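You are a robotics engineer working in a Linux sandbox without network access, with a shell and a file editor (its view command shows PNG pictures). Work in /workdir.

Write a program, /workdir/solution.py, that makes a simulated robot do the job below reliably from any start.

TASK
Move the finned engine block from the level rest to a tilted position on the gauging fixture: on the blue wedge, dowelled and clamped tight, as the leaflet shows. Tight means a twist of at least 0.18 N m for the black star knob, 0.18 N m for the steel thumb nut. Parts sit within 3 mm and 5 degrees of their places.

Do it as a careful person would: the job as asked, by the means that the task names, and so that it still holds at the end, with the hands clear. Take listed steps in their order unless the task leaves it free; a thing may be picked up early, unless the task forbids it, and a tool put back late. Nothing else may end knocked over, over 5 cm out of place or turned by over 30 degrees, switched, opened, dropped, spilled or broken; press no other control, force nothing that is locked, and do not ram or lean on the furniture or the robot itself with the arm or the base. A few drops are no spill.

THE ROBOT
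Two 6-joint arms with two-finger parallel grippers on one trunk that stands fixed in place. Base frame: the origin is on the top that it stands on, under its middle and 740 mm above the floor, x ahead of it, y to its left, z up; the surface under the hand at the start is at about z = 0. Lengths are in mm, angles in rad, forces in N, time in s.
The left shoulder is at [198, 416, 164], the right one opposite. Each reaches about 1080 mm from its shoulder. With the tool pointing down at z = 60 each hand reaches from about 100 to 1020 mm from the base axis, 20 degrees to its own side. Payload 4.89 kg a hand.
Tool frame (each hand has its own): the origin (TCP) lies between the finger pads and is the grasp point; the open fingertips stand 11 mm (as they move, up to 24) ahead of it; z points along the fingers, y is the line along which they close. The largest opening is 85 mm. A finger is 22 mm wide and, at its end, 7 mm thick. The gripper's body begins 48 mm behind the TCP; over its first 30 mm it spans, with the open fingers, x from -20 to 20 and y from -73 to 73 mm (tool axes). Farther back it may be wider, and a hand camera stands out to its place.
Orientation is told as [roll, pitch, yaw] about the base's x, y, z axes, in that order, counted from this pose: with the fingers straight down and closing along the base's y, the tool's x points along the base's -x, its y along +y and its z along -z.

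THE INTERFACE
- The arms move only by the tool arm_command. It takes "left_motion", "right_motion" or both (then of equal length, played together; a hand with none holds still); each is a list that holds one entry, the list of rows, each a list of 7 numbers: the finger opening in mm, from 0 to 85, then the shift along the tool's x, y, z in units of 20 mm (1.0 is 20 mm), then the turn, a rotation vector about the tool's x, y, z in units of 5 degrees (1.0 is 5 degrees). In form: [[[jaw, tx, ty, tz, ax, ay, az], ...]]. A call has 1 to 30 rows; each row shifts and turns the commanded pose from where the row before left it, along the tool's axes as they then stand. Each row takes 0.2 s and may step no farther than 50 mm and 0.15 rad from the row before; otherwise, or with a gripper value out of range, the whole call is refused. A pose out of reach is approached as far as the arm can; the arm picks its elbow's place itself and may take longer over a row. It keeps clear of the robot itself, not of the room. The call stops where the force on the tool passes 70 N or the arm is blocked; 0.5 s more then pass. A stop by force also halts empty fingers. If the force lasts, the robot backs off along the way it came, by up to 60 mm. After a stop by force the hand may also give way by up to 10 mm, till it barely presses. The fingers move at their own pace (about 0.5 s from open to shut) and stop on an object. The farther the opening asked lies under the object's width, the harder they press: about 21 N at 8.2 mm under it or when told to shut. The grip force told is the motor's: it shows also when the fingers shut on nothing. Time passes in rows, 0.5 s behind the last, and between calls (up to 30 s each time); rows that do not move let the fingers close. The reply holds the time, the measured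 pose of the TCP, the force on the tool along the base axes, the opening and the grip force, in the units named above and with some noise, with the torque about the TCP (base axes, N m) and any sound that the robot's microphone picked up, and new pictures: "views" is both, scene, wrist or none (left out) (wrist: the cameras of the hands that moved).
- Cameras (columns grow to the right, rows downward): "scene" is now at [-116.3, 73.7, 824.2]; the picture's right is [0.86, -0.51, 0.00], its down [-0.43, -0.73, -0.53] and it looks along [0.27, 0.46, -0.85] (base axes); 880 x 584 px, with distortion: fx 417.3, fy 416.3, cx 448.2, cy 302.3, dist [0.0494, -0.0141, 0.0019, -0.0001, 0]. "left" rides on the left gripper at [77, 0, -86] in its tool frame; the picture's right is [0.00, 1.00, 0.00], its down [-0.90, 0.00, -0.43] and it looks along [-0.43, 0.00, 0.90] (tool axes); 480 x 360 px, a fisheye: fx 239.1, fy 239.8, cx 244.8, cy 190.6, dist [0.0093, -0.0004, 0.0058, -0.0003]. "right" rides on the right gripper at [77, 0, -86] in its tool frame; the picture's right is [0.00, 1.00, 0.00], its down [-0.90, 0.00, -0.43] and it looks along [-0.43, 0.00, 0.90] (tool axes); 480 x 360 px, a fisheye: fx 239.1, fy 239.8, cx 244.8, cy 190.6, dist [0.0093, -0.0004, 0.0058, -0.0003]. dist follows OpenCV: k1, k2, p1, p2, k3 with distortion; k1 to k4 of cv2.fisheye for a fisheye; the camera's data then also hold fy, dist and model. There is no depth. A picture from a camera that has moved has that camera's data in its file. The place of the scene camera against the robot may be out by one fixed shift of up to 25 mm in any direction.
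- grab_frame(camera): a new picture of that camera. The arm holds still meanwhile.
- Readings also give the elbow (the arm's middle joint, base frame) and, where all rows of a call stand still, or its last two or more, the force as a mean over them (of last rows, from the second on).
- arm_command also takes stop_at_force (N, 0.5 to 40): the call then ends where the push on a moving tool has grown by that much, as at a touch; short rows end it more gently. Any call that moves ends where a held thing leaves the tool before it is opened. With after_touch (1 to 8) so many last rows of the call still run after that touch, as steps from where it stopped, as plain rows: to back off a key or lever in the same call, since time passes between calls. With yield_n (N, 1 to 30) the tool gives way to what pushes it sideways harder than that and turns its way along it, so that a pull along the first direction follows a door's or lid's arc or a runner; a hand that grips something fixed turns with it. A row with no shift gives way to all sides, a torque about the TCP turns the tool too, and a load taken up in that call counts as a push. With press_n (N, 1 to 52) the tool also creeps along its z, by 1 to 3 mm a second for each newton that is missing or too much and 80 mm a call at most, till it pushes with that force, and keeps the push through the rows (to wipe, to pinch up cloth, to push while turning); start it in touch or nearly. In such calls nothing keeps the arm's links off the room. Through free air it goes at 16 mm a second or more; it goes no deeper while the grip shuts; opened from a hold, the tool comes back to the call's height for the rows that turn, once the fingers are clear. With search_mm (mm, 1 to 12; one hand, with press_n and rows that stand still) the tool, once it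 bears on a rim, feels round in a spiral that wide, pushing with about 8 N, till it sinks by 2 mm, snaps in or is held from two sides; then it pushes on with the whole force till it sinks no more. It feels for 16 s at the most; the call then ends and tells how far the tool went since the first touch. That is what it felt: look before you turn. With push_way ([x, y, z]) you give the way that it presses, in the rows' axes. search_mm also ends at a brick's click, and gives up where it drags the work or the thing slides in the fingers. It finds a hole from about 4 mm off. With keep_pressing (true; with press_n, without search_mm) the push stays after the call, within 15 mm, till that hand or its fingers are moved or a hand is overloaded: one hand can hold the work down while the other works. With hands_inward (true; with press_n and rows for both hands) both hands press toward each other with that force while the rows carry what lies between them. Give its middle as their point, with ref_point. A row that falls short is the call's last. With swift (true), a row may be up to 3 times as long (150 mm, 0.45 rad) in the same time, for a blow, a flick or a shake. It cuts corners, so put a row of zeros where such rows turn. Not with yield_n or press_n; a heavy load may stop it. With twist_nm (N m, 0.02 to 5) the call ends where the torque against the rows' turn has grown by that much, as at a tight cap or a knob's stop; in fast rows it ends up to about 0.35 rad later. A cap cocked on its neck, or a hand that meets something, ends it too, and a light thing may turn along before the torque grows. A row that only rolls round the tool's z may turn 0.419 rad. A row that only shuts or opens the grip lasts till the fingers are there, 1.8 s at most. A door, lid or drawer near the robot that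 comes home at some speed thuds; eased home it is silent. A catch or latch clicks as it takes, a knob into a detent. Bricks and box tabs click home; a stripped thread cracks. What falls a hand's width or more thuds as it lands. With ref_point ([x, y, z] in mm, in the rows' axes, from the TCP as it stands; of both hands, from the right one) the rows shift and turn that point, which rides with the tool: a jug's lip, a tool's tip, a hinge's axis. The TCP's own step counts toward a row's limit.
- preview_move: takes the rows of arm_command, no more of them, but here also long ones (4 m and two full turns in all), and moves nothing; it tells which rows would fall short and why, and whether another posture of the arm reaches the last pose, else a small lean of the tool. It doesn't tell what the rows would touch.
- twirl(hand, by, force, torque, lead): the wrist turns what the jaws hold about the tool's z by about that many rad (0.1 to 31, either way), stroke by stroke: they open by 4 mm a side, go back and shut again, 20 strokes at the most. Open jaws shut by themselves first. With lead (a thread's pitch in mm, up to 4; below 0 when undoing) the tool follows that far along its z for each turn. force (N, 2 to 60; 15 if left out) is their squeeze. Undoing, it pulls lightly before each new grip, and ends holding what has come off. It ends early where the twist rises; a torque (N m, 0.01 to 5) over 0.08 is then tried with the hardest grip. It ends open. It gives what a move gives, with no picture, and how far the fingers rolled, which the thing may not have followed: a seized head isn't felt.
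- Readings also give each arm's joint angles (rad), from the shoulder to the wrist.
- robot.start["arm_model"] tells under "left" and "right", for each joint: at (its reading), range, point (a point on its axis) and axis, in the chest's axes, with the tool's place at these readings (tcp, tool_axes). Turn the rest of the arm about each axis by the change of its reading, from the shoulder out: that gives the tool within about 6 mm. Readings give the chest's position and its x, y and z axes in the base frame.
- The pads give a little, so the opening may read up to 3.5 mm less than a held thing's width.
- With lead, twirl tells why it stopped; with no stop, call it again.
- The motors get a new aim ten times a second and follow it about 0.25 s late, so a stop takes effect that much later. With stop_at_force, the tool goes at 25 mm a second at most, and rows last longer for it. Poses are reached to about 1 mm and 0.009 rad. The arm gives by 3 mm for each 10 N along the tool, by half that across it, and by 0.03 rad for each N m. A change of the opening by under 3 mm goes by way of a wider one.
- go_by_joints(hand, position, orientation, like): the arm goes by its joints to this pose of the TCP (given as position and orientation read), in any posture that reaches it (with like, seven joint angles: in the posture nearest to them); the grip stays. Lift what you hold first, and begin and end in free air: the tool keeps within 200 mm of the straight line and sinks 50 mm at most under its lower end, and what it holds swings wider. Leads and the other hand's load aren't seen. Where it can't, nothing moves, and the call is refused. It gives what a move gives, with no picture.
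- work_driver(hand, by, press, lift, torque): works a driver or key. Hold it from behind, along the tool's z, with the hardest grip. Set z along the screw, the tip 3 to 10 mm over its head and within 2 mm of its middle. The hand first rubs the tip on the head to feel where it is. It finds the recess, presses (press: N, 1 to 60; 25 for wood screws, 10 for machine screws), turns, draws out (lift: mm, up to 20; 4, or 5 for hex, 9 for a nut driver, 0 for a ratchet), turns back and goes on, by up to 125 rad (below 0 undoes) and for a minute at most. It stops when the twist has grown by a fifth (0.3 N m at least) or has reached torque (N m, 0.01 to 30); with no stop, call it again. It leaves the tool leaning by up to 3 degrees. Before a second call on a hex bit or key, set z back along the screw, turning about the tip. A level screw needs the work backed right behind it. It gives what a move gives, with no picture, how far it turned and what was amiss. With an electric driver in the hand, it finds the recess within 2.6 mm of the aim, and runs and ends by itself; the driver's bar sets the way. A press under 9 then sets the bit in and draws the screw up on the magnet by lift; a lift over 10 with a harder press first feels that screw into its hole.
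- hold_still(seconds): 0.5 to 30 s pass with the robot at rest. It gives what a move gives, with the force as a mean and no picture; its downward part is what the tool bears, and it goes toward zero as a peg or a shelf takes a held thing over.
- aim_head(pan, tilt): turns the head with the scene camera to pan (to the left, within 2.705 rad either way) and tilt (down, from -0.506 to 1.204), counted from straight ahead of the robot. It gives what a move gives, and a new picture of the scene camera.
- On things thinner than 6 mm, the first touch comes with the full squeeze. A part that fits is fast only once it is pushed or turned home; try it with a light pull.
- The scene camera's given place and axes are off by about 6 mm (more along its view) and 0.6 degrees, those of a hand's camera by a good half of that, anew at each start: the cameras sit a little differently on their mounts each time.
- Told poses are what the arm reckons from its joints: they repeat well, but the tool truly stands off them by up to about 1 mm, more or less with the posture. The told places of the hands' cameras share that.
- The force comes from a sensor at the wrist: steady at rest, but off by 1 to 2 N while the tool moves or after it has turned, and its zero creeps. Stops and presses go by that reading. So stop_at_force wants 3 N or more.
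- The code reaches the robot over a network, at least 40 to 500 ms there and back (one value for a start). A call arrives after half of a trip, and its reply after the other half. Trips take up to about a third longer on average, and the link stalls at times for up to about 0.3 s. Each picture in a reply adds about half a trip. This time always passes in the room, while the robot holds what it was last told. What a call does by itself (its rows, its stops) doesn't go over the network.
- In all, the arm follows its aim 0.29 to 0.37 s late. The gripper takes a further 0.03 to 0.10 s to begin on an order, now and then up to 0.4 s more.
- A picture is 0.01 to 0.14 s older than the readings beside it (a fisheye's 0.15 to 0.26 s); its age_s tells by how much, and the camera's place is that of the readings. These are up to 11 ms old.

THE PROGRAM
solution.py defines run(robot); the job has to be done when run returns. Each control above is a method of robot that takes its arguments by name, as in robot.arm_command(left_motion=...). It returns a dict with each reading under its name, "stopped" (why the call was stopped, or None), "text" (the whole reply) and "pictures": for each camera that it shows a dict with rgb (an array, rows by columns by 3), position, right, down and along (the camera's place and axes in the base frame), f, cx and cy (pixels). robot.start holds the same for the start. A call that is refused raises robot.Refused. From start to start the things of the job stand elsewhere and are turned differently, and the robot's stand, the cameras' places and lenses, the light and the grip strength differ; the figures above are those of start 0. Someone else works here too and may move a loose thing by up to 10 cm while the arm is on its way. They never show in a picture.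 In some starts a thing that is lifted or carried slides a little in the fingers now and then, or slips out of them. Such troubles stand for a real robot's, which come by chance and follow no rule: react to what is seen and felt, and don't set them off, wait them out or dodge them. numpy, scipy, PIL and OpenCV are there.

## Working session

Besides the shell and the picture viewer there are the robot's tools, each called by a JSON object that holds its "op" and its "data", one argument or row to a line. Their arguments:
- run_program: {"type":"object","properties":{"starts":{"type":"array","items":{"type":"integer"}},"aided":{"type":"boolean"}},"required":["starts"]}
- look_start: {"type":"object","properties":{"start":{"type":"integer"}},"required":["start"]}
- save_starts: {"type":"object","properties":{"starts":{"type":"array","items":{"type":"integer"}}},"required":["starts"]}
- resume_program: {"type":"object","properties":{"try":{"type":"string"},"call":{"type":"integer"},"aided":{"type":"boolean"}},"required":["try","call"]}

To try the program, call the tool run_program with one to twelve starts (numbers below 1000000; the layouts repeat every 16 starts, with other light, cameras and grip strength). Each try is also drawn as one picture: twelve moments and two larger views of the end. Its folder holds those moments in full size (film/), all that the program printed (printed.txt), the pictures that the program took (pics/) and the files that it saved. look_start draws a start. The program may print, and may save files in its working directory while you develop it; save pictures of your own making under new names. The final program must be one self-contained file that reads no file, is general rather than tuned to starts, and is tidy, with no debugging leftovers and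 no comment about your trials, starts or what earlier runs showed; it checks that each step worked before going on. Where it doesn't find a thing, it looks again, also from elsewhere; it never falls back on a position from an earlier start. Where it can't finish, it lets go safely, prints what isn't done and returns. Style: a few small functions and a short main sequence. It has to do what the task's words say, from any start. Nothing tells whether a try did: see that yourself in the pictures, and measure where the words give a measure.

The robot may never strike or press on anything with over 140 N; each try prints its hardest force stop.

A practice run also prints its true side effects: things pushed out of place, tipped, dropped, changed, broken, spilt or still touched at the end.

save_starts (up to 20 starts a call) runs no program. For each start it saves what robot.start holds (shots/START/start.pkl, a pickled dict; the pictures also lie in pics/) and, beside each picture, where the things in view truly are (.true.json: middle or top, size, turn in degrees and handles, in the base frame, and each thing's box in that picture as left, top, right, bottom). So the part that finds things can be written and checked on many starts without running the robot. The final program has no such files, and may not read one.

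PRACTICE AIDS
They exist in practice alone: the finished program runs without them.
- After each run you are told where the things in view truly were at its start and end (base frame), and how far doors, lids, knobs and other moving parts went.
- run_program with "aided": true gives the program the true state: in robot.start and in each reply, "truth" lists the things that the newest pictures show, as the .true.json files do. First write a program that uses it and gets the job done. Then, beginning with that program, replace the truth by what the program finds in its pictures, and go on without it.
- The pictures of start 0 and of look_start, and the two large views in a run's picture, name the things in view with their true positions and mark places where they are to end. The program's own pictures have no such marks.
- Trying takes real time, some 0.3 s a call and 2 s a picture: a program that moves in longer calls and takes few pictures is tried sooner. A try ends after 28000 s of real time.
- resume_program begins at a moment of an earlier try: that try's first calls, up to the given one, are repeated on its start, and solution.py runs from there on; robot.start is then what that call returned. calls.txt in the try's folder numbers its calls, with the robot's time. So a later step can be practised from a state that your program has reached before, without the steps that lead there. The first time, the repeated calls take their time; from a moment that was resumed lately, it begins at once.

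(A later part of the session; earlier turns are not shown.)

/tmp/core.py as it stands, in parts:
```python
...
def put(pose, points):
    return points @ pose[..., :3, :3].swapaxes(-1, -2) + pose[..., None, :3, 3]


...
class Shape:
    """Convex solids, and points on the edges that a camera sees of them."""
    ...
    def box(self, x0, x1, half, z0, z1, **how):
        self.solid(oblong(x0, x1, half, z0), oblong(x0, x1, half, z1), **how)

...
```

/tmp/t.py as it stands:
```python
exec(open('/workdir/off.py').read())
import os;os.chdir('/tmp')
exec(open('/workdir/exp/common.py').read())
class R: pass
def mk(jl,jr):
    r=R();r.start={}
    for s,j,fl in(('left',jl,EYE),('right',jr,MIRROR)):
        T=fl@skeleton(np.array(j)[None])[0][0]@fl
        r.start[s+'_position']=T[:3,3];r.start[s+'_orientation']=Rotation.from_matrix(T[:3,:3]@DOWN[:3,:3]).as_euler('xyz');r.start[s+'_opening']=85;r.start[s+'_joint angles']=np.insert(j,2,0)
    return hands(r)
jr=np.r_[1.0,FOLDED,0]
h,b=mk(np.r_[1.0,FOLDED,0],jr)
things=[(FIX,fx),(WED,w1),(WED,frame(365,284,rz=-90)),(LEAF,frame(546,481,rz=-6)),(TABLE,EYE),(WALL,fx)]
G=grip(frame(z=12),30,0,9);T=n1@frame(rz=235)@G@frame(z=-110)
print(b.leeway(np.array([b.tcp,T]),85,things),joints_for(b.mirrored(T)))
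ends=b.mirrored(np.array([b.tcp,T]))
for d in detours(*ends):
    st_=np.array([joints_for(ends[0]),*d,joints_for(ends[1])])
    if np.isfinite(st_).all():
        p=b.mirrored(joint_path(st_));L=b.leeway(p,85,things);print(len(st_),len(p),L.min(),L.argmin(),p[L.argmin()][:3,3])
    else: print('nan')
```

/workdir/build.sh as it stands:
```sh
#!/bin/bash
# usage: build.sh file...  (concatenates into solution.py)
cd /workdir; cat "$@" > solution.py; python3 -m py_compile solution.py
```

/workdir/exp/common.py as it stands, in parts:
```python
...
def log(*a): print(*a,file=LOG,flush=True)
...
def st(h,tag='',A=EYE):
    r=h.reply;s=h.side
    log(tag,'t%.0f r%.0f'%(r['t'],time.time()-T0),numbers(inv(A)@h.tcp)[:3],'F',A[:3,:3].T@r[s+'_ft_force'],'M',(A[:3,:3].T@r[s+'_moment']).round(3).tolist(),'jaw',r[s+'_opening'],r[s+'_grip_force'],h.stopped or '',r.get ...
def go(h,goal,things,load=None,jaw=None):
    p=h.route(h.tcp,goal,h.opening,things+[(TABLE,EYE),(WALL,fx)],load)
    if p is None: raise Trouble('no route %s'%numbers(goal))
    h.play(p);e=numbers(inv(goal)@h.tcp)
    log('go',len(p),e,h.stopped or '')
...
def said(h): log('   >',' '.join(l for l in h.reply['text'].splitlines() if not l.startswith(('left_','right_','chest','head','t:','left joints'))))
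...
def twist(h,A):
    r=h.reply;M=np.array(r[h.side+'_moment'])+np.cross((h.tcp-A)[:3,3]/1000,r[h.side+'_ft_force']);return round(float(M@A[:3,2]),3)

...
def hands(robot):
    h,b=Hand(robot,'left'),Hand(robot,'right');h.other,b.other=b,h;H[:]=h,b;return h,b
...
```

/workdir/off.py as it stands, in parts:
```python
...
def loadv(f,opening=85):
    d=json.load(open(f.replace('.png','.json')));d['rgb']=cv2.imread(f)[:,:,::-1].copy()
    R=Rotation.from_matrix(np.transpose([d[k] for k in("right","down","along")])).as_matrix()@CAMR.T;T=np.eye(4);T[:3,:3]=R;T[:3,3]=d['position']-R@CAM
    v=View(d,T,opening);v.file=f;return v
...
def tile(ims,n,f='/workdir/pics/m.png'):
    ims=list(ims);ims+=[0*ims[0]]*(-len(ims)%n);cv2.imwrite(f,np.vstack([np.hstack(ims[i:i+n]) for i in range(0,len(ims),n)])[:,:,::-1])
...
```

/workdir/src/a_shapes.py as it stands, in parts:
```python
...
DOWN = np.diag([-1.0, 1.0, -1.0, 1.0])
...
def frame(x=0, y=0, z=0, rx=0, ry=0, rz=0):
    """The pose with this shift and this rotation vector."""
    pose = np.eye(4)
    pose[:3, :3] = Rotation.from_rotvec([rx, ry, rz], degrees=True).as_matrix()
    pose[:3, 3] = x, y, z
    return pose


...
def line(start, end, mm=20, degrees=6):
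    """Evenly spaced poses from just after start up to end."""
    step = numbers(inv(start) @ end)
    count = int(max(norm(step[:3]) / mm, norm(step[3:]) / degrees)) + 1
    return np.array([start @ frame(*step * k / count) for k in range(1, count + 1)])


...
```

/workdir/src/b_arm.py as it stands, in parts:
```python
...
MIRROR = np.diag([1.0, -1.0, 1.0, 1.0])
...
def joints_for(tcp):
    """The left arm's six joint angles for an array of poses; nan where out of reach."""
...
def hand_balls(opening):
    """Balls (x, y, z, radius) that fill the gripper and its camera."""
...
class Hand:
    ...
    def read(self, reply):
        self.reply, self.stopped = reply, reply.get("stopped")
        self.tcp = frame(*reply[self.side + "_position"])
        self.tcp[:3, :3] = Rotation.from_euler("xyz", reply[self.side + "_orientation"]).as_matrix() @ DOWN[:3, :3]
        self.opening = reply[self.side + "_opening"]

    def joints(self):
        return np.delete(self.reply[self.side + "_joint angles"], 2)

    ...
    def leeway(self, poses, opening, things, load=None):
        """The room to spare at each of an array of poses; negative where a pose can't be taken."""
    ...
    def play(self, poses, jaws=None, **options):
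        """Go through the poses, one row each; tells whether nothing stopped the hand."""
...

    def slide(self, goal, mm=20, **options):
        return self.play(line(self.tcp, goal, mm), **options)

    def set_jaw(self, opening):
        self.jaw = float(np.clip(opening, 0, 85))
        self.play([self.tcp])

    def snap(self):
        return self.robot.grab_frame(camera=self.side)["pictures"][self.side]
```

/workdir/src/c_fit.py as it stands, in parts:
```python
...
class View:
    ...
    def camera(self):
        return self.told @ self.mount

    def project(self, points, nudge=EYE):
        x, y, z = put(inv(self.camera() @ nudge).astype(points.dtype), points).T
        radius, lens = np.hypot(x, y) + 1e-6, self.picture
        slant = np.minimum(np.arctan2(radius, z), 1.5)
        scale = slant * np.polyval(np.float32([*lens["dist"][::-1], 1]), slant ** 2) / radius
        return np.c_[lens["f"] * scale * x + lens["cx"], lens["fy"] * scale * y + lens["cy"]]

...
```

View /workdir/runs/019_start2/film.png

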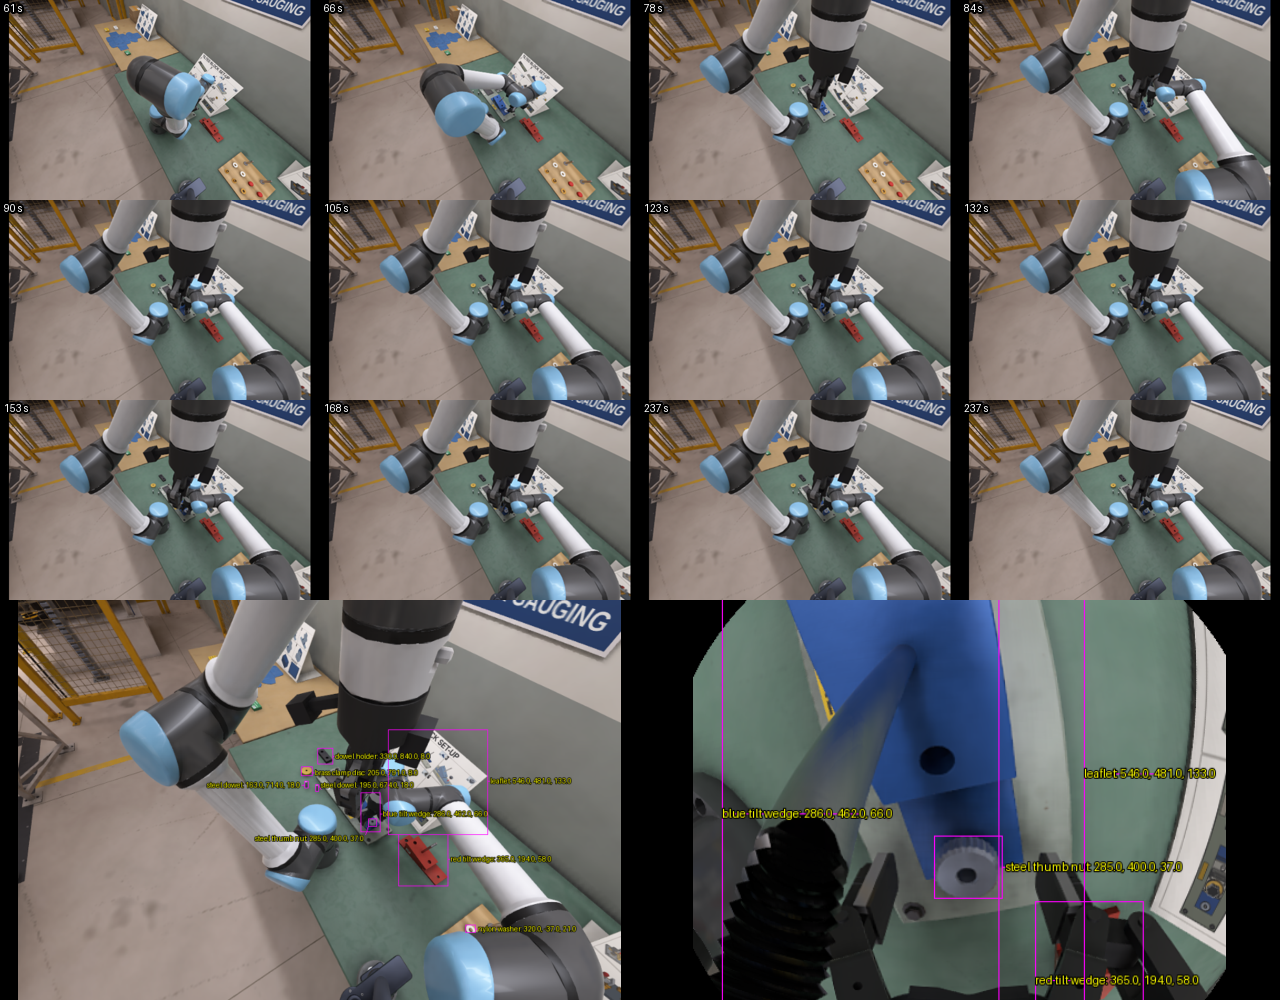

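```bash
cd /workdir && cat >> exp/common.py <<'E'

def tighten(b,seat,z,yaw,w,strokes=24,torque=.35):
    at=lambda t:seat@frame(z=z,rz=yaw-t)@DOWN
    b.jaw=w+12
    for t in (96,0):
        b.slide(at(t));b.slide(at(t));b.set_jaw(0);off=(inv(at(t))@b.tcp)[1,3];st(b,'centre %.2f'%off,seat);b.set_jaw(w+12);seat=frame(*off*at(t)[:3,1])@seat
    for k in range(strokes):
        ok=b.play([at(t) for t in (0,0,24,48,72,96,120)],[w+12]+[0]*6,twist_nm=.17);st(b,'stroke %d %.3f'%(k,twist(b,seat)),seat)
        b.set_jaw(w+12);b.slide(at(0),degrees=8) if not ok else b.play([at(t) for t in (120,96,72,48,24,0)])
        if not ok: break
    for k in range(5):
        a=b.joints()[5];b.read(b.robot.twirl(hand=b.side,by=1.5,force=20,torque=torque,lead=1.25));st(b,'twirl from %.2f to %.2f'%(a,b.joints()[5]),seat);said(b);log([k for k in b.reply if not k.startswith(('left','right'))])
        b.slide(at(0),degrees=8)
        if 'tight' in b.reply['text'] or b.stopped: break
E
python3 - <<'E'
s=open('/workdir/src/b_arm.py').read()
s=s.replace('''    def slide(self, goal, mm=20, **options):
        return self.play(line(self.tcp, goal, mm), **options)''','''    def slide(self, goal, mm=20, degrees=6, **options):
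        return self.play(line(self.tcp, goal, mm, degrees), **options)''')
open('/workdir/src/b_arm.py','w').write(s)
E
cat > exp/m2.py <<'E'
def run(robot):
    h,b=hands(robot)
    tighten(b,n1,26,240,30);b.snap()
E
./build.sh src/a_shapes.py src/b_arm.py exp/common.py exp/m2.py
```

```text
(no output)
```

{"op": "resume_program", "data": {
  "try": "018_start2",
  "call": 47
}}

```text
start 2: the program ran to its end; ended at 215 s after 22 calls; force stops 0; side effects: none; picture: runs/020_start2/film.png
truly, at the start (base frame, mm): blue tilt wedge middle [260.0, 187.0, 50.0], turned -90.0 degrees; steel dowel middle [163.0, 714.0, 18.0], turned -36.0 degrees; steel dowel middle [195.0, 674.0, 18.0], turned 22.0 degrees; finned engine block middle [384.0, 658.0, 39.0], turned 87.0 degrees; brass clamp disc middle [205.0, 791.0, 8.0], turned 100.0 degrees; steel thumb nut middle [193.0, 894.0, 9.0], turned -135.0 degrees; black star knob middle [504.0, 749.0, 13.0], turned 162.0 degrees; hinge pin middle [385.0, -63.0, 47.0], turned -90.0 degrees; dowel holder middle [330.0, 840.0, 8.0], turned -90.0 degrees; nylon washer middle [320.0, -37.0, 21.0], turned -90.0 degrees; hinge pin middle [385.0, -167.0, 47.0], turned -90.0 degrees; nylon washer middle [320.0, -89.0, 21.0], turned -90.0 degrees; red locking cap middle [320.0, -141.0, 18.0], turned 0.0 degrees; peg board middle [320.0, -115.0, 13.0], turned -90.0 degrees; flanged bush middle [255.0, -37.0, 18.0], turned -90.0 degrees; red tilt wedge middle [365.0, 194.0, 58.0], turned -90.0 degrees
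truly, at the end (base frame, mm): blue tilt wedge middle [284.0, 462.0, 66.0], turned -90.0 degrees; steel dowel middle [163.0, 714.0, 18.0], turned -36.0 degrees; steel dowel middle [195.0, 674.0, 18.0], turned 22.0 degrees; finned engine block middle [384.0, 658.0, 39.0], turned 87.0 degrees; brass clamp disc middle [205.0, 791.0, 8.0], turned 100.0 degrees; steel thumb nut middle [285.0, 400.0, 38.0], turned -106.0 degrees; black star knob middle [504.0, 749.0, 13.0], turned 162.0 degrees; red tilt wedge middle [365.0, 194.0, 58.0], turned -90.0 degrees; leaflet middle [546.0, 481.0, 133.0], turned -96.0 degrees; nylon washer middle [320.0, -37.0, 21.0], turned -90.0 degrees; dowel holder middle [330.0, 840.0, 8.0], turned -90.0 degrees
```

```bash
cd /workdir && cat runs/020_start2/log.txt
```

```text
centre -0.20 t109 r4 [ 0.2  0.1 26. ] F [ 1.9  0.9 -1.4] M [0.16, -0.07, -0.04] jaw 28.7 19.7  
centre -0.24 t116 r9 [-0.32 -0.06 26.  ] F [-2.4  0.9  0.2] M [0.05, 0.02, -0.01] jaw 29.2 19.9  
stroke 0 -0.000 t120 r12 [ 0.09  0.22 28.7 ] F [ 1.1 -0.6 -0.6] M [-0.11, 0.12, 0.0] jaw 28.7 18.9 stopped in row 6 (right hand): the torque grew by the amount asked; the commanded pose is now the measured one 
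twirl from -1.47 to -0.45 t139 r26 [-0.11  0.12 27.7 ] F [ 2.1 -1.8 -0.6] M [0.17, 0.16, 0.03] jaw 44.4 0.1  
   > fingers rolled: 1.501 strokes: 2
['stopped', 'text', 't', 'chest position', 'chest axes', 'head pan, tilt', 'fingers rolled', 'strokes', 'pictures']
twirl from -1.48 to -0.42 t159 r42 [-0.21  0.32 29.4 ] F [ 1.  -1.3  0. ] M [0.15, 0.09, 0.0] jaw 44.4 0.0  
   > fingers rolled: 1.501 strokes: 2
['stopped', 'text', 't', 'chest position', 'chest axes', 'head pan, tilt', 'fingers rolled', 'strokes', 'pictures']
twirl from -1.47 to -0.52 t177 r55 [-0.51 -0.28 28.8 ] F [ 3.3 -1.5  1. ] M [0.14, 0.39, 0.04] jaw 44.4 0.2 the twist at the wrist rose to the torque asked for 
   > fingers rolled: 1.239 strokes: 2 stopped: the twist at the wrist rose to the torque asked for
['stopped', 'text', 't', 'chest position', 'chest axes', 'head pan, tilt', 'fingers rolled', 'strokes', 'pictures']
twirl from -1.48 to -0.52 t194 r69 [ 0.29  0.02 29.2 ] F [ 0.8 -2.1 -1.5] M [0.22, 0.04, 0.07] jaw 43.2 0.0 the twist at the wrist rose to the torque asked for 
   > fingers rolled: 1.239 strokes: 2 stopped: the twist at the wrist rose to the torque asked for
['stopped', 'text', 't', 'chest position', 'chest axes', 'head pan, tilt', 'fingers rolled', 'strokes', 'pictures']
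twirl from -1.48 to -0.49 t212 r84 [ 0.19  0.32 27.9 ] F [ 0.7 -0.7 -1. ] M [0.08, 0.04, -0.01] jaw 43.5 0.0  
   > fingers rolled: 1.501 strokes: 2
['stopped', 'text', 't', 'chest position', 'chest axes', 'head pan, tilt', 'fingers rolled', 'strokes', 'pictures']
```

```bash
cd /workdir && head -30 runs/014_start2/log.txt | cut -c1-200; cat > exp/m2.py <<'E'
def run(robot):
    h,b=hands(robot);seat=n1;w=30
    at=lambda t,z=28:seat@frame(z=z,rz=240-t)@DOWN
    b.jaw=42;b.slide(at(0));b.slide(at(0));st(b,'start',seat)
    b.play([at(t) for t in (24,48,72,96,120)]);st(b,'free',seat)
    b.play([at(t) for t in (120,96,72,48,24,0)]);st(b,'free back',seat)
    b.set_jaw(0);st(b,'shut',seat)
    for t in range(12,121,12):
        b.read(robot.arm_command(right_motion=[[[0,0,0,0,0,0,2.4]]]));st(b,'t%d %.3f %.2f'%(t,twist(b,seat),b.joints()[5]),seat)
    for step in (6,12,24):
        for lim in (.12,.2):
            b.set_jaw(42);b.slide(at(0),degrees=8);b.slide(at(0));b.set_jaw(0)
            b.read(robot.arm_command(right_motion=[[[0,0,0,0,0,0,step/5*.999]]*(120//step)],twist_nm=lim));st(b,'step %d lim %g %.3f %.2f'%(step,lim,twist(b,seat),b.joints()[5]),seat)
    b.snap()
E
./build.sh src/a_shapes.py src/b_arm.py exp/common.py exp/m2.py
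```

```text
first t64 r5 [ 6.5  3.3 35.5] F [ 2.9 -3.3  4.5] M [-0.19, 0.21, 0.11] jaw 28.7 19.2  
turn0 tw 0.092 zero -0.010 t70 r11 [ 7.3  2.3 27.9] F [10.9 -3.2 -2. ] M [-0.1, 0.21, 0.14] jaw 29.2 19.9  
turn6 tw 0.095 zero 0.021 t102 r39 [ 6.8  1.8 29.1] F [ 6.3  1.  -2.9] M [-0.15, 0.21, 0.1] jaw 29.9 19.7  
turn12 tw 0.102 zero 0.033 t133 r67 [ 6.9  1.8 29.6] F [ 3.6  1.2 -2.4] M [-0.14, 0.18, 0.1] jaw 29.9 19.4  
turn18 tw 0.114 zero -0.001 t164 r97 [ 7.1  1.9 29. ] F [ 0.8 -0.7 -2.8] M [-0.27, 0.27, 0.12] jaw 29.6 19.9  
turn24 tw 0.090 zero 0.023 t195 r127 [ 6.3  1.5 29. ] F [ 5.  -3.6 -3. ] M [-0.26, 0.24, 0.12] jaw 29.2 20.4  
turn30 tw -0.204 zero 0.021 t226 r161 [ 2.5  6.2 29.2] F [ 0.4 -0.8 -0.2] M [-0.06, -0.02, -0.2] jaw 28.7 19.8 stopped in row 5 (left hand): the torque grew by the amount asked; the commanded pose is 
still tw -0.155 t227 r164 [ 2.4  6.2 29.3] F [-0.7  0.3 -1. ] M [-0.06, 0.15, -0.16] jaw 28.7 19.7  
still tw 0.014 t229 r167 [ 2.6  6.1 29.2] F [ 1.   0.1 -0.8] M [-0.04, 0.23, 0.02] jaw 28.7 19.6  
still tw 0.230 t232 r171 [ 2.9  6.  29.2] F [ 0.2  0.3 -1. ] M [-0.16, -0.11, 0.23] jaw 29.2 20.0  
still tw 0.233 t234 r174 [ 3.   5.8 29.2] F [ 0.5 -1.3  0.3] M [-0.09, -0.08, 0.24] jaw 29.2 19.8  
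still tw 0.161 t236 r177 [ 3.1  5.5 29.1] F [ 1.3 -0.7 -0.3] M [-0.05, 0.18, 0.17] jaw 29.2 19.5  
still tw 0.229 t239 r180 [ 3.4  5.5 29. ] F [ 0.6  0.7 -1.1] M [-0.17, 0.04, 0.23] jaw 29.2 19.6  
still tw 0.199 t241 r184 [ 3.6  5.3 29. ] F [ 0.2 -0.1 -1.3] M [-0.16, 0.01, 0.2] jaw 29.6 19.9  
still tw 0.099 t243 r188 [ 3.7  5.4 29. ] F [ 1.5 -0.7 -0.6] M [-0.05, 0.2, 0.11] jaw 29.6 19.8  
open tw 0.018 t246 r191 [ 3.7  5.4 28.9] F [ 0.3 -0.  -1.4] M [-0.12, 0.1, 0.02] jaw 38.1 0.1  
```

{"op": "resume_program", "data": {
  "try": "018_start2",
  "call": 47
}}

```text
start 2: the program ran to its end; ended at 178 s after 46 calls; force stops 0; side effects: tilt nut is still touched; picture: runs/021_start2/film.png
truly, at the start (base frame, mm): blue tilt wedge middle [260.0, 187.0, 50.0], turned -90.0 degrees; steel dowel middle [163.0, 714.0, 18.0], turned -36.0 degrees; steel dowel middle [195.0, 674.0, 18.0], turned 22.0 degrees; finned engine block middle [384.0, 658.0, 39.0], turned 87.0 degrees; brass clamp disc middle [205.0, 791.0, 8.0], turned 100.0 degrees; steel thumb nut middle [193.0, 894.0, 9.0], turned -135.0 degrees; black star knob middle [504.0, 749.0, 13.0], turned 162.0 degrees; hinge pin middle [385.0, -63.0, 47.0], turned -90.0 degrees; dowel holder middle [330.0, 840.0, 8.0], turned -90.0 degrees; nylon washer middle [320.0, -37.0, 21.0], turned -90.0 degrees; hinge pin middle [385.0, -167.0, 47.0], turned -90.0 degrees; nylon washer middle [320.0, -89.0, 21.0], turned -90.0 degrees; red locking cap middle [320.0, -141.0, 18.0], turned 0.0 degrees; peg board middle [320.0, -115.0, 13.0], turned -90.0 degrees; flanged bush middle [255.0, -37.0, 18.0], turned -90.0 degrees; red tilt wedge middle [365.0, 194.0, 58.0], turned -90.0 degrees
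truly, at the end (base frame, mm): blue tilt wedge middle [286.0, 462.0, 66.0], turned -90.0 degrees; steel dowel middle [163.0, 714.0, 18.0], turned -36.0 degrees; steel dowel middle [195.0, 674.0, 18.0], turned 22.0 degrees; finned engine block middle [384.0, 658.0, 39.0], turned 87.0 degrees; brass clamp disc middle [205.0, 791.0, 8.0], turned 100.0 degrees; steel thumb nut middle [285.0, 400.0, 38.0], turned 167.0 degrees; black star knob middle [504.0, 749.0, 13.0], turned 162.0 degrees; red tilt wedge middle [365.0, 194.0, 58.0], turned -90.0 degrees; leaflet middle [546.0, 481.0, 133.0], turned -96.0 degrees; nylon washer middle [320.0, -37.0, 21.0], turned -90.0 degrees; dowel holder middle [330.0, 840.0, 8.0], turned -90.0 degrees
```

```bash
cd /workdir && cut -c1-170 runs/021_start2/log.txt
```

```text
start t109 r4 [-0.6 -0.7 27.9] F [ 0.4 -0.  -0.4] M [-0.01, 0.04, 0.0] jaw 42.0 0.0  
free t111 r5 [ 0.2  0.1 27.8] F [ 0.8 -1.7 -2. ] M [0.14, -0.02, -0.04] jaw 42.0 0.0  
free back t113 r7 [ 0.   0.1 28.2] F [ 0.3  0.3 -0.3] M [-0.04, 0.06, 0.01] jaw 42.0 0.0  
shut t114 r9 [-0.4  0.1 28.3] F [-1.2  1.   0.2] M [-0.02, 0.07, 0.0] jaw 29.6 19.8  
t12 0.020 -1.27 t116 r10 [-0.4  0.2 28.3] F [-4.7  2.  -0.5] M [0.03, 0.01, 0.02] jaw 29.6 20.1  
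t24 0.010 -1.06 t116 r11 [-0.5  0.2 28.2] F [-4.6  2.2 -0.5] M [0.0, 0.0, 0.01] jaw 29.6 19.3  
t36 0.011 -0.85 t117 r12 [-0.5  0.3 28.2] F [-4.7  1.8 -0.3] M [0.05, 0.02, 0.01] jaw 29.6 19.5  
t48 0.101 -0.64 t118 r13 [-0.5  0.3 28.2] F [-4.4  1.2 -0.1] M [0.13, -0.08, 0.1] jaw 29.6 19.8  
t60 0.001 -0.43 t119 r14 [-0.3  0.4 28.2] F [-3.4  1.3 -0.7] M [0.15, 0.06, 0.0] jaw 29.6 19.8  
t72 0.081 -0.22 t120 r16 [ 0.   0.4 28.1] F [-2.3  0.6 -1.2] M [0.23, 0.15, 0.08] jaw 29.2 19.7  
t84 -0.010 -0.01 t121 r17 [ 0.3  0.3 28.2] F [ 0.1 -1.  -0.3] M [0.15, -0.04, -0.01] jaw 28.7 19.9  
t96 0.010 0.20 t122 r18 [ 0.2  0.2 28.2] F [ 0.3 -1.6 -0.9] M [0.12, -0.04, 0.01] jaw 28.7 20.1  
t108 -0.000 0.41 t123 r19 [ 0.1  0.1 28.1] F [-0.2 -2.2 -1.1] M [0.33, -0.14, 0.0] jaw 28.7 19.8  
t120 0.000 0.62 t124 r20 [ 0.   0.1 28.1] F [-0.  -2.4 -1.7] M [0.2, -0.07, 0.0] jaw 28.7 19.9  
step 6 lim 0.12 -0.030 -0.52 t134 r30 [ 0.2  0.6 28.5] F [-1.  -0.5  0. ] M [0.1, -0.09, -0.03] jaw 28.7 19.7 stopped in row 10 (right hand): the torque grew by the amoun
step 6 lim 0.2 -0.040 -0.54 t143 r37 [ 0.2  0.5 28.3] F [ 0.4 -0.4  0.2] M [0.07, -0.0, -0.04] jaw 28.7 19.5 stopped in row 11 (right hand): the torque grew by the amount
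step 12 lim 0.12 -0.071 -0.54 t150 r44 [-0.1  0.5 29.2] F [ 1.3 -0.3  1.7] M [-0.04, 0.05, -0.07] jaw 29.2 19.4 stopped in row 7 (right hand): the torque grew by the amou
step 12 lim 0.2 0.003 0.62 t160 r52 [-0.1  0.8 28.9] F [-4.2  0.3  0.7] M [0.23, -0.03, 0.0] jaw 29.6 19.7  
step 24 lim 0.12 -0.102 -0.45 t170 r60 [ 0.1  0.7 29.9] F [3.5 0.6 1.6] M [-0.26, 0.26, -0.1] jaw 29.2 19.2 stopped in row 5 (right hand): the torque grew by the amount a
step 24 lim 0.2 0.001 0.62 t178 r67 [-0.2  0.4 28.5] F [-3.4 -0.7 -0.5] M [0.28, -0.07, 0.0] jaw 28.7 19.2  
```

```bash
cd /workdir && cat > exp/m3.py <<'E'
def run(robot):
    h,b=hands(robot)
    b.jaw=29
    go(b,frame(380,-60,330,rz=90)@DOWN,[]);log(b.tcp)
    T=frame(300,130,480)@frame(rx=-90)@DOWN@frame(rz=0)
    log(T,joints_for(T))
    go(h,T,[])
    for t in (90,45,0,-45,-90):
        b.slide(frame(380,-60,330,rz=t)@DOWN,degrees=8);h.snap();log(t,b.tcp.tolist())
E
./build.sh src/a_shapes.py src/b_arm.py exp/common.py exp/m3.py; cat > /tmp/t3.py <<'E'
exec(open('/tmp/t.py').read().split('jr=joints_for')[0])
jr=joints_for(MIRROR@frame(380,-60,330,rz=90)@DOWN@MIRROR)
h,b=mk(np.array([-1.545, 0.051, 1.754, 1.805, 1.571, -1.545]),jr)
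for p in ((300,130,480),(380,130,450),(380,100,450)):
 for rx in (-90,-70,-60):
  for r in (0,90,180,-90):
    T=frame(*p)@frame(rx=rx)@DOWN@frame(rz=r);print(p,rx,r,joints_for(T),h.leeway(T[None],85,[]),T[:3,0])
E
python3 /tmp/t3.py
```

```text
[21.   15.44] [ 1.14  0.96  0.63  1.59  1.57 -1.39]
2 54 15.443991624107264 53 [285.   400.   160.75]
4 58 15.443991624107264 55 [285.   400.   160.75]
nan
nan
4 58 15.443991624107264 55 [285.   400.   160.75]
nan
nan
4 56 15.443991624107264 55 [285.   400.   160.75]
nan
nan
4 58 -99.0 50 [283.9  391.74 255.5 ]
nan
nan
nan
nan
nan
6 84 15.443991624107264 81 [285.   400.   160.75]
6 84 15.443991624107264 81 [285.   400.   160.75]
6 82 15.443991624107264 81 [285.   400.   160.75]
6 86 -99.0 78 [281.68 392.68 254.91]
nan
(300, 130, 480) -90 0 [-0.38 -0.45  1.94 -0.09  0.38 -1.57] [-99.] [-1.  0.  0.]
(300, 130, 480) -90 90 [-0.38 -0.45  1.94 -0.09  0.38 -3.14] [-99.] [-0.  0. -1.]
(300, 130, 480) -90 180 [-0.38 -0.45  1.94 -0.09  0.38  1.57] [-99.] [ 1.  0. -0.]
(300, 130, 480) -90 -90 [-0.38 -0.45  1.94 -0.09  0.38  0.  ] [-99.] [-0. -0.  1.]
(300, 130, 480) -70 0 [-0.32 -0.61  1.88  0.57  0.47 -0.76] [21.] [-1.  0.  0.]
(300, 130, 480) -70 90 [-0.32 -0.61  1.88  0.57  0.47 -2.33] [21.] [-0.    0.34 -0.94]
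(300, 130, 480) -70 180 [-0.32 -0.61  1.88  0.57  0.47  2.38] [21.] [ 1.  0. -0.]
(300, 130, 480) -70 -90 [-0.32 -0.61  1.88  0.57  0.47  0.81] [21.] [-0.   -0.34  0.94]
(300, 130, 480) -60 0 [-0.23 -0.62  1.86  0.85  0.57 -0.44] [21.] [-1.  0.  0.]
(300, 130, 480) -60 90 [-0.23 -0.62  1.86  0.85  0.57 -2.02] [21.] [-0.    0.5  -0.87]
(300, 130, 480) -60 180 [-0.23 -0.62  1.86  0.85  0.57  2.7 ] [21.] [ 1.  0. -0.]
(300, 130, 480) -60 -90 [-0.23 -0.62  1.86  0.85  0.57  1.13] [21.] [-0.   -0.5   0.87]
(380, 130, 450) -90 0 [-0.28 -0.23  1.87  0.07  0.28 -1.57] [-99.] [-1.  0.  0.]
(380, 130, 450) -90 90 [-0.28 -0.23  1.87  0.07  0.28 -3.14] [-99.] [-0.  0. -1.]
(380, 130, 450) -90 180 [-0.28 -0.23  1.87  0.07  0.28  1.57] [-99.] [ 1.  0. -0.]
(380, 130, 450) -90 -90 [-0.28 -0.23  1.87  0.07  0.28  0.  ] [-99.] [-0. -0.  1.]
(380, 130, 450) -70 0 [-0.23 -0.43  1.91  0.92  0.42 -0.6 ] [21.] [-1.  0.  0.]
(380, 130, 450) -70 90 [-0.23 -0.43  1.91  0.92  0.42 -2.17] [21.] [-0.    0.34 -0.94]
(380, 130, 450) -70 180 [-0.23 -0.43  1.91  0.92  0.42  2.54] [21.] [ 1.  0. -0.]
(380, 130, 450) -70 -90 [-0.23 -0.43  1.91  0.92  0.42  0.97] [21.] [-0.   -0.34  0.94]
(380, 130, 450) -60 0 [-0.17 -0.45  1.88  1.15  0.55 -0.33] [21.] [-1.  0.  0.]
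(380, 130, 450) -60 90 [-0.17 -0.45  1.88  1.15  0.55 -1.9 ] [21.] [-0.    0.5  -0.87]
(380, 130, 450) -60 180 [-0.17 -0.45  1.88  1.15  0.55  2.81] [21.] [ 1.  0. -0.]
(380, 130, 450) -60 -90 [-0.17 -0.45  1.88  1.15  0.55  1.24] [21.] [-0.   -0.5   0.87]
(380, 100, 450) -90 0 [-0.18 -0.21  1.86  0.07  0.18 -1.57] [-99.] [-1.  0.  0.]
(380, 100, 450) -90 90 [-0.18 -0.21  1.86  0.07  0.18 -3.14] [-99.] [-0.  0. -1.]
(380, 100, 450) -90 180 [-0.18 -0.21  1.86  0.07  0.18  1.57] [-99.] [ 1.  0. -0.]
(380, 100, 450) -90 -90 [-0.18 -0.21  1.86  0.07  0.18  0.  ] [-99.] [-0. -0.  1.]
(380, 100, 450) -70 0 [-0.13 -0.44  1.96  1.18  0.37 -0.37] [21.] [-1.  0.  0.]
(380, 100, 450) -70 90 [-0.13 -0.44  1.96  1.18  0.37 -1.94] [21.] [-0.    0.34 -0.94]
(380, 100, 450) -70 180 [-0.13 -0.44  1.96  1.18  0.37  2.77] [21.] [ 1.  0. -0.]
(380, 100, 450) -70 -90 [-0.13 -0.44  1.96  1.18  0.37  1.2 ] [21.] [-0.   -0.34  0.94]
(380, 100, 450) -60 0 [-0.07 -0.43  1.92  1.36  0.53 -0.15] [21.] [-1.  0.  0.]
(380, 100, 450) -60 90 [-0.07 -0.43  1.92  1.36  0.53 -1.72] [21.] [-0.    0.5  -0.87]
(380, 100, 450) -60 180 [-0.07 -0.43  1.92  1.36  0.53  2.99] [-99.] [ 1.  0. -0.]
(380, 100, 450) -60 -90 [-0.07 -0.43  1.92  1.36  0.53  1.42] [21.] [-0.   -0.5   0.87]
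```

```bash
cd /workdir && sed -i 's/T=frame(300,130,480)@.*/T=frame(380,75,460)@frame(rx=-60)@DOWN@frame(rz=90)/; s/    go(h,T,\[\])/    go(h,frame(y=120)@T,[]);h.slide(T)/' exp/m3.py && ./build.sh src/a_shapes.py src/b_arm.py exp/common.py exp/m3.py
```

```text
(no output)
```

{"op": "run_program", "data": {
  "starts": [2]
}}

```text
start 2: the program ran to its end; ended at 21 s after 13 calls; force stops 0; side effects: none; picture: runs/022_start2/film.png
truly, at the start (base frame, mm): blue tilt wedge middle [260.0, 187.0, 50.0], turned -90.0 degrees; steel dowel middle [163.0, 714.0, 18.0], turned -36.0 degrees; steel dowel middle [195.0, 674.0, 18.0], turned 22.0 degrees; finned engine block middle [384.0, 658.0, 39.0], turned 87.0 degrees; brass clamp disc middle [205.0, 791.0, 8.0], turned 100.0 degrees; steel thumb nut middle [193.0, 894.0, 9.0], turned -135.0 degrees; black star knob middle [504.0, 749.0, 13.0], turned 162.0 degrees; hinge pin middle [385.0, -63.0, 47.0], turned -90.0 degrees; dowel holder middle [330.0, 840.0, 8.0], turned -90.0 degrees; nylon washer middle [320.0, -37.0, 21.0], turned -90.0 degrees; hinge pin middle [385.0, -167.0, 47.0], turned -90.0 degrees; nylon washer middle [320.0, -89.0, 21.0], turned -90.0 degrees; red locking cap middle [320.0, -141.0, 18.0], turned 0.0 degrees; peg board middle [320.0, -115.0, 13.0], turned -90.0 degrees; flanged bush middle [255.0, -37.0, 18.0], turned -90.0 degrees; red tilt wedge middle [365.0, 194.0, 58.0], turned -90.0 degrees
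truly, at the end (base frame, mm): blue tilt wedge middle [260.0, 187.0, 50.0], turned -90.0 degrees; steel dowel middle [163.0, 714.0, 18.0], turned -36.0 degrees; steel dowel middle [195.0, 674.0, 18.0], turned 22.0 degrees; finned engine block middle [384.0, 658.0, 39.0], turned 87.0 degrees; brass clamp disc middle [205.0, 791.0, 8.0], turned 100.0 degrees; steel thumb nut middle [193.0, 894.0, 9.0], turned -135.0 degrees; black star knob middle [504.0, 749.0, 13.0], turned 162.0 degrees; hinge pin middle [385.0, -63.0, 47.0], turned -90.0 degrees; hinge pin middle [385.0, -167.0, 47.0], turned -90.0 degrees; nylon washer middle [320.0, -37.0, 21.0], turned -90.0 degrees; nylon washer middle [320.0, -89.0, 21.0], turned -90.0 degrees; red locking cap middle [320.0, -141.0, 18.0], turned 0.0 degrees; peg board middle [320.0, -115.0, 13.0], turned -90.0 degrees; flanged bush middle [255.0, -37.0, 18.0], turned -90.0 degrees; flanged bush middle [255.0, -89.0, 18.0], turned -90.0 degrees; flanged bush middle [255.0, -141.0, 18.0], turned -90.0 degrees
```

```bash
cd /workdir && python3 - <<'E'
import cv2,glob,numpy as np
F=sorted(glob.glob('runs/022_start2/pics/*left.png'))[1:]
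ims=[cv2.resize((255*(cv2.imread(f)/255)**.5).astype(np.uint8)[::-1,::-1][60:300,140:340],None,fx=2.2,fy=2.2,interpolation=cv2.INTER_CUBIC) for f in F]
ims.append(0*ims[0])
cv2.imwrite('pics/m.png',np.vstack([np.hstack(ims[:3]),np.hstack(ims[3:6])]))
E
```

```text
(no output)
```

View /workdir/pics/m.png

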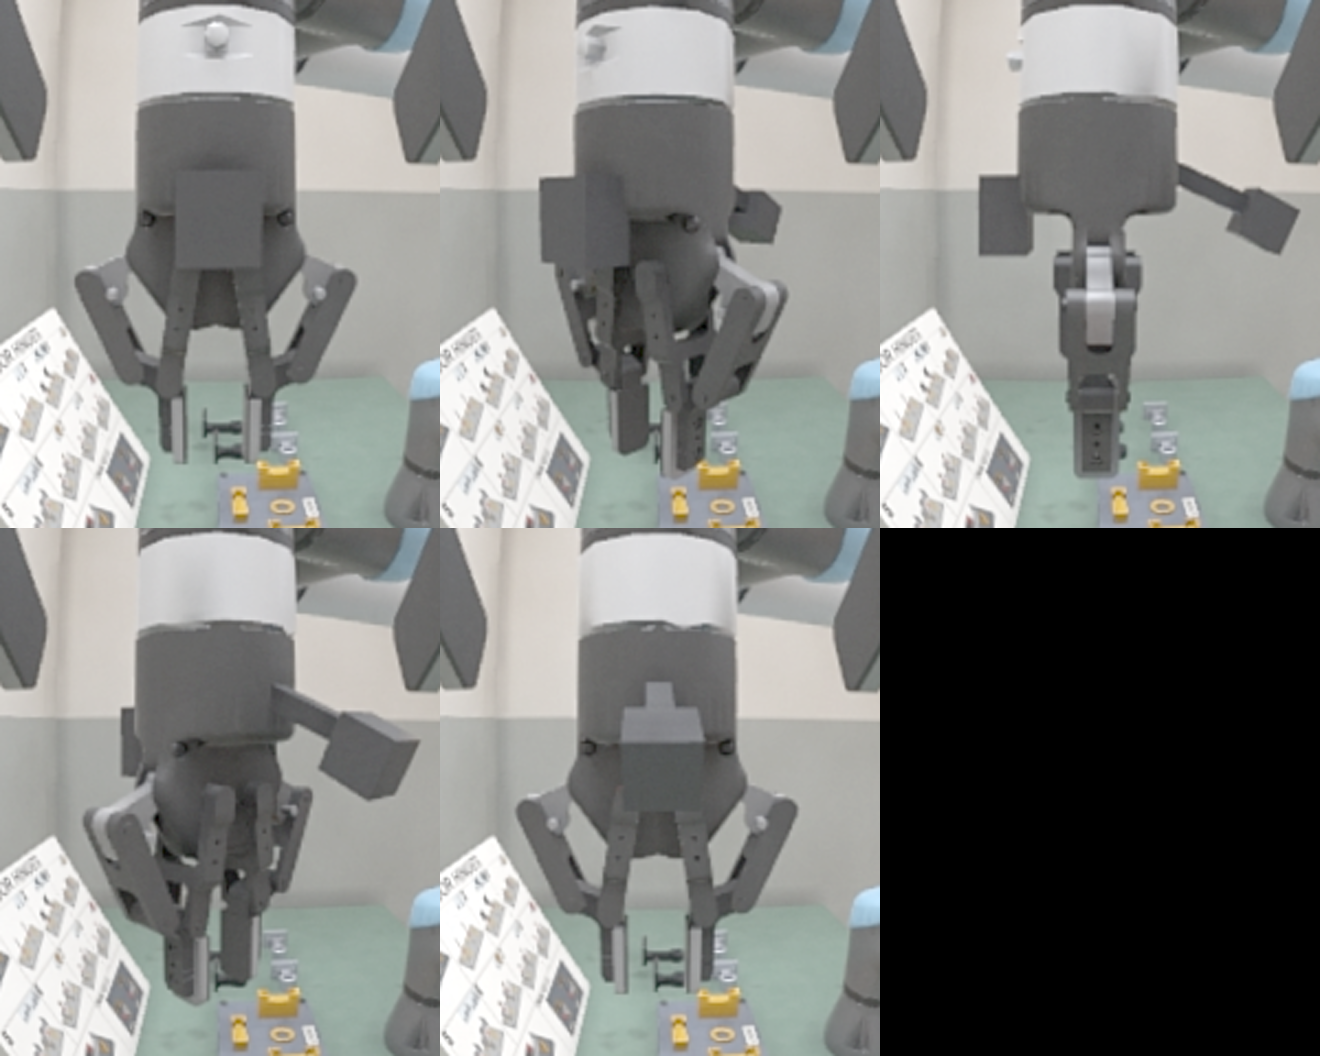

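```bash
cd /workdir && cat > /tmp/t4.py <<'E'
exec(open('/workdir/off.py').read())
F=sorted(glob.glob('runs/022_start2/pics/*left.png'))[1:]
L=[l for l in open('runs/022_start2/log.txt') if '[[' in l and l.count('[')==5 and ',' in l]
ims=[]
for f,l in zip(F,L):
    T=np.array(eval(l.split(' ',1)[1]));v=loadv(f);S=4
    im=cv2.resize((255*(v.picture['rgb']/255)**.5).astype(np.uint8),None,fx=S,fy=S,interpolation=cv2.INTER_CUBIC)
    B=hand_balls(29)
    for q,c,r in zip(v.project(put(T,B[:,:3])),put(T,B[:,:3]),B[:,3]): cv2.circle(im,tuple(((q+.5)*S).round().astype(int)),int(S*239*r/norm(c-v.camera()[:3,3])),(255,0,0),1)
    s=Shape();s.box(-55,-30,16,-116,-80)
    for q in v.project(put(T,s.edges[:,:3])): cv2.circle(im,tuple(((q+.5)*S).round().astype(int)),1,(0,255,0),-1)
    ims.append(im[::-1,::-1][60*S:290*S,170*S:340*S])
tile([ims[0],ims[2]],2)
E
python3 /tmp/t4.py
```

```text
(no output)
```

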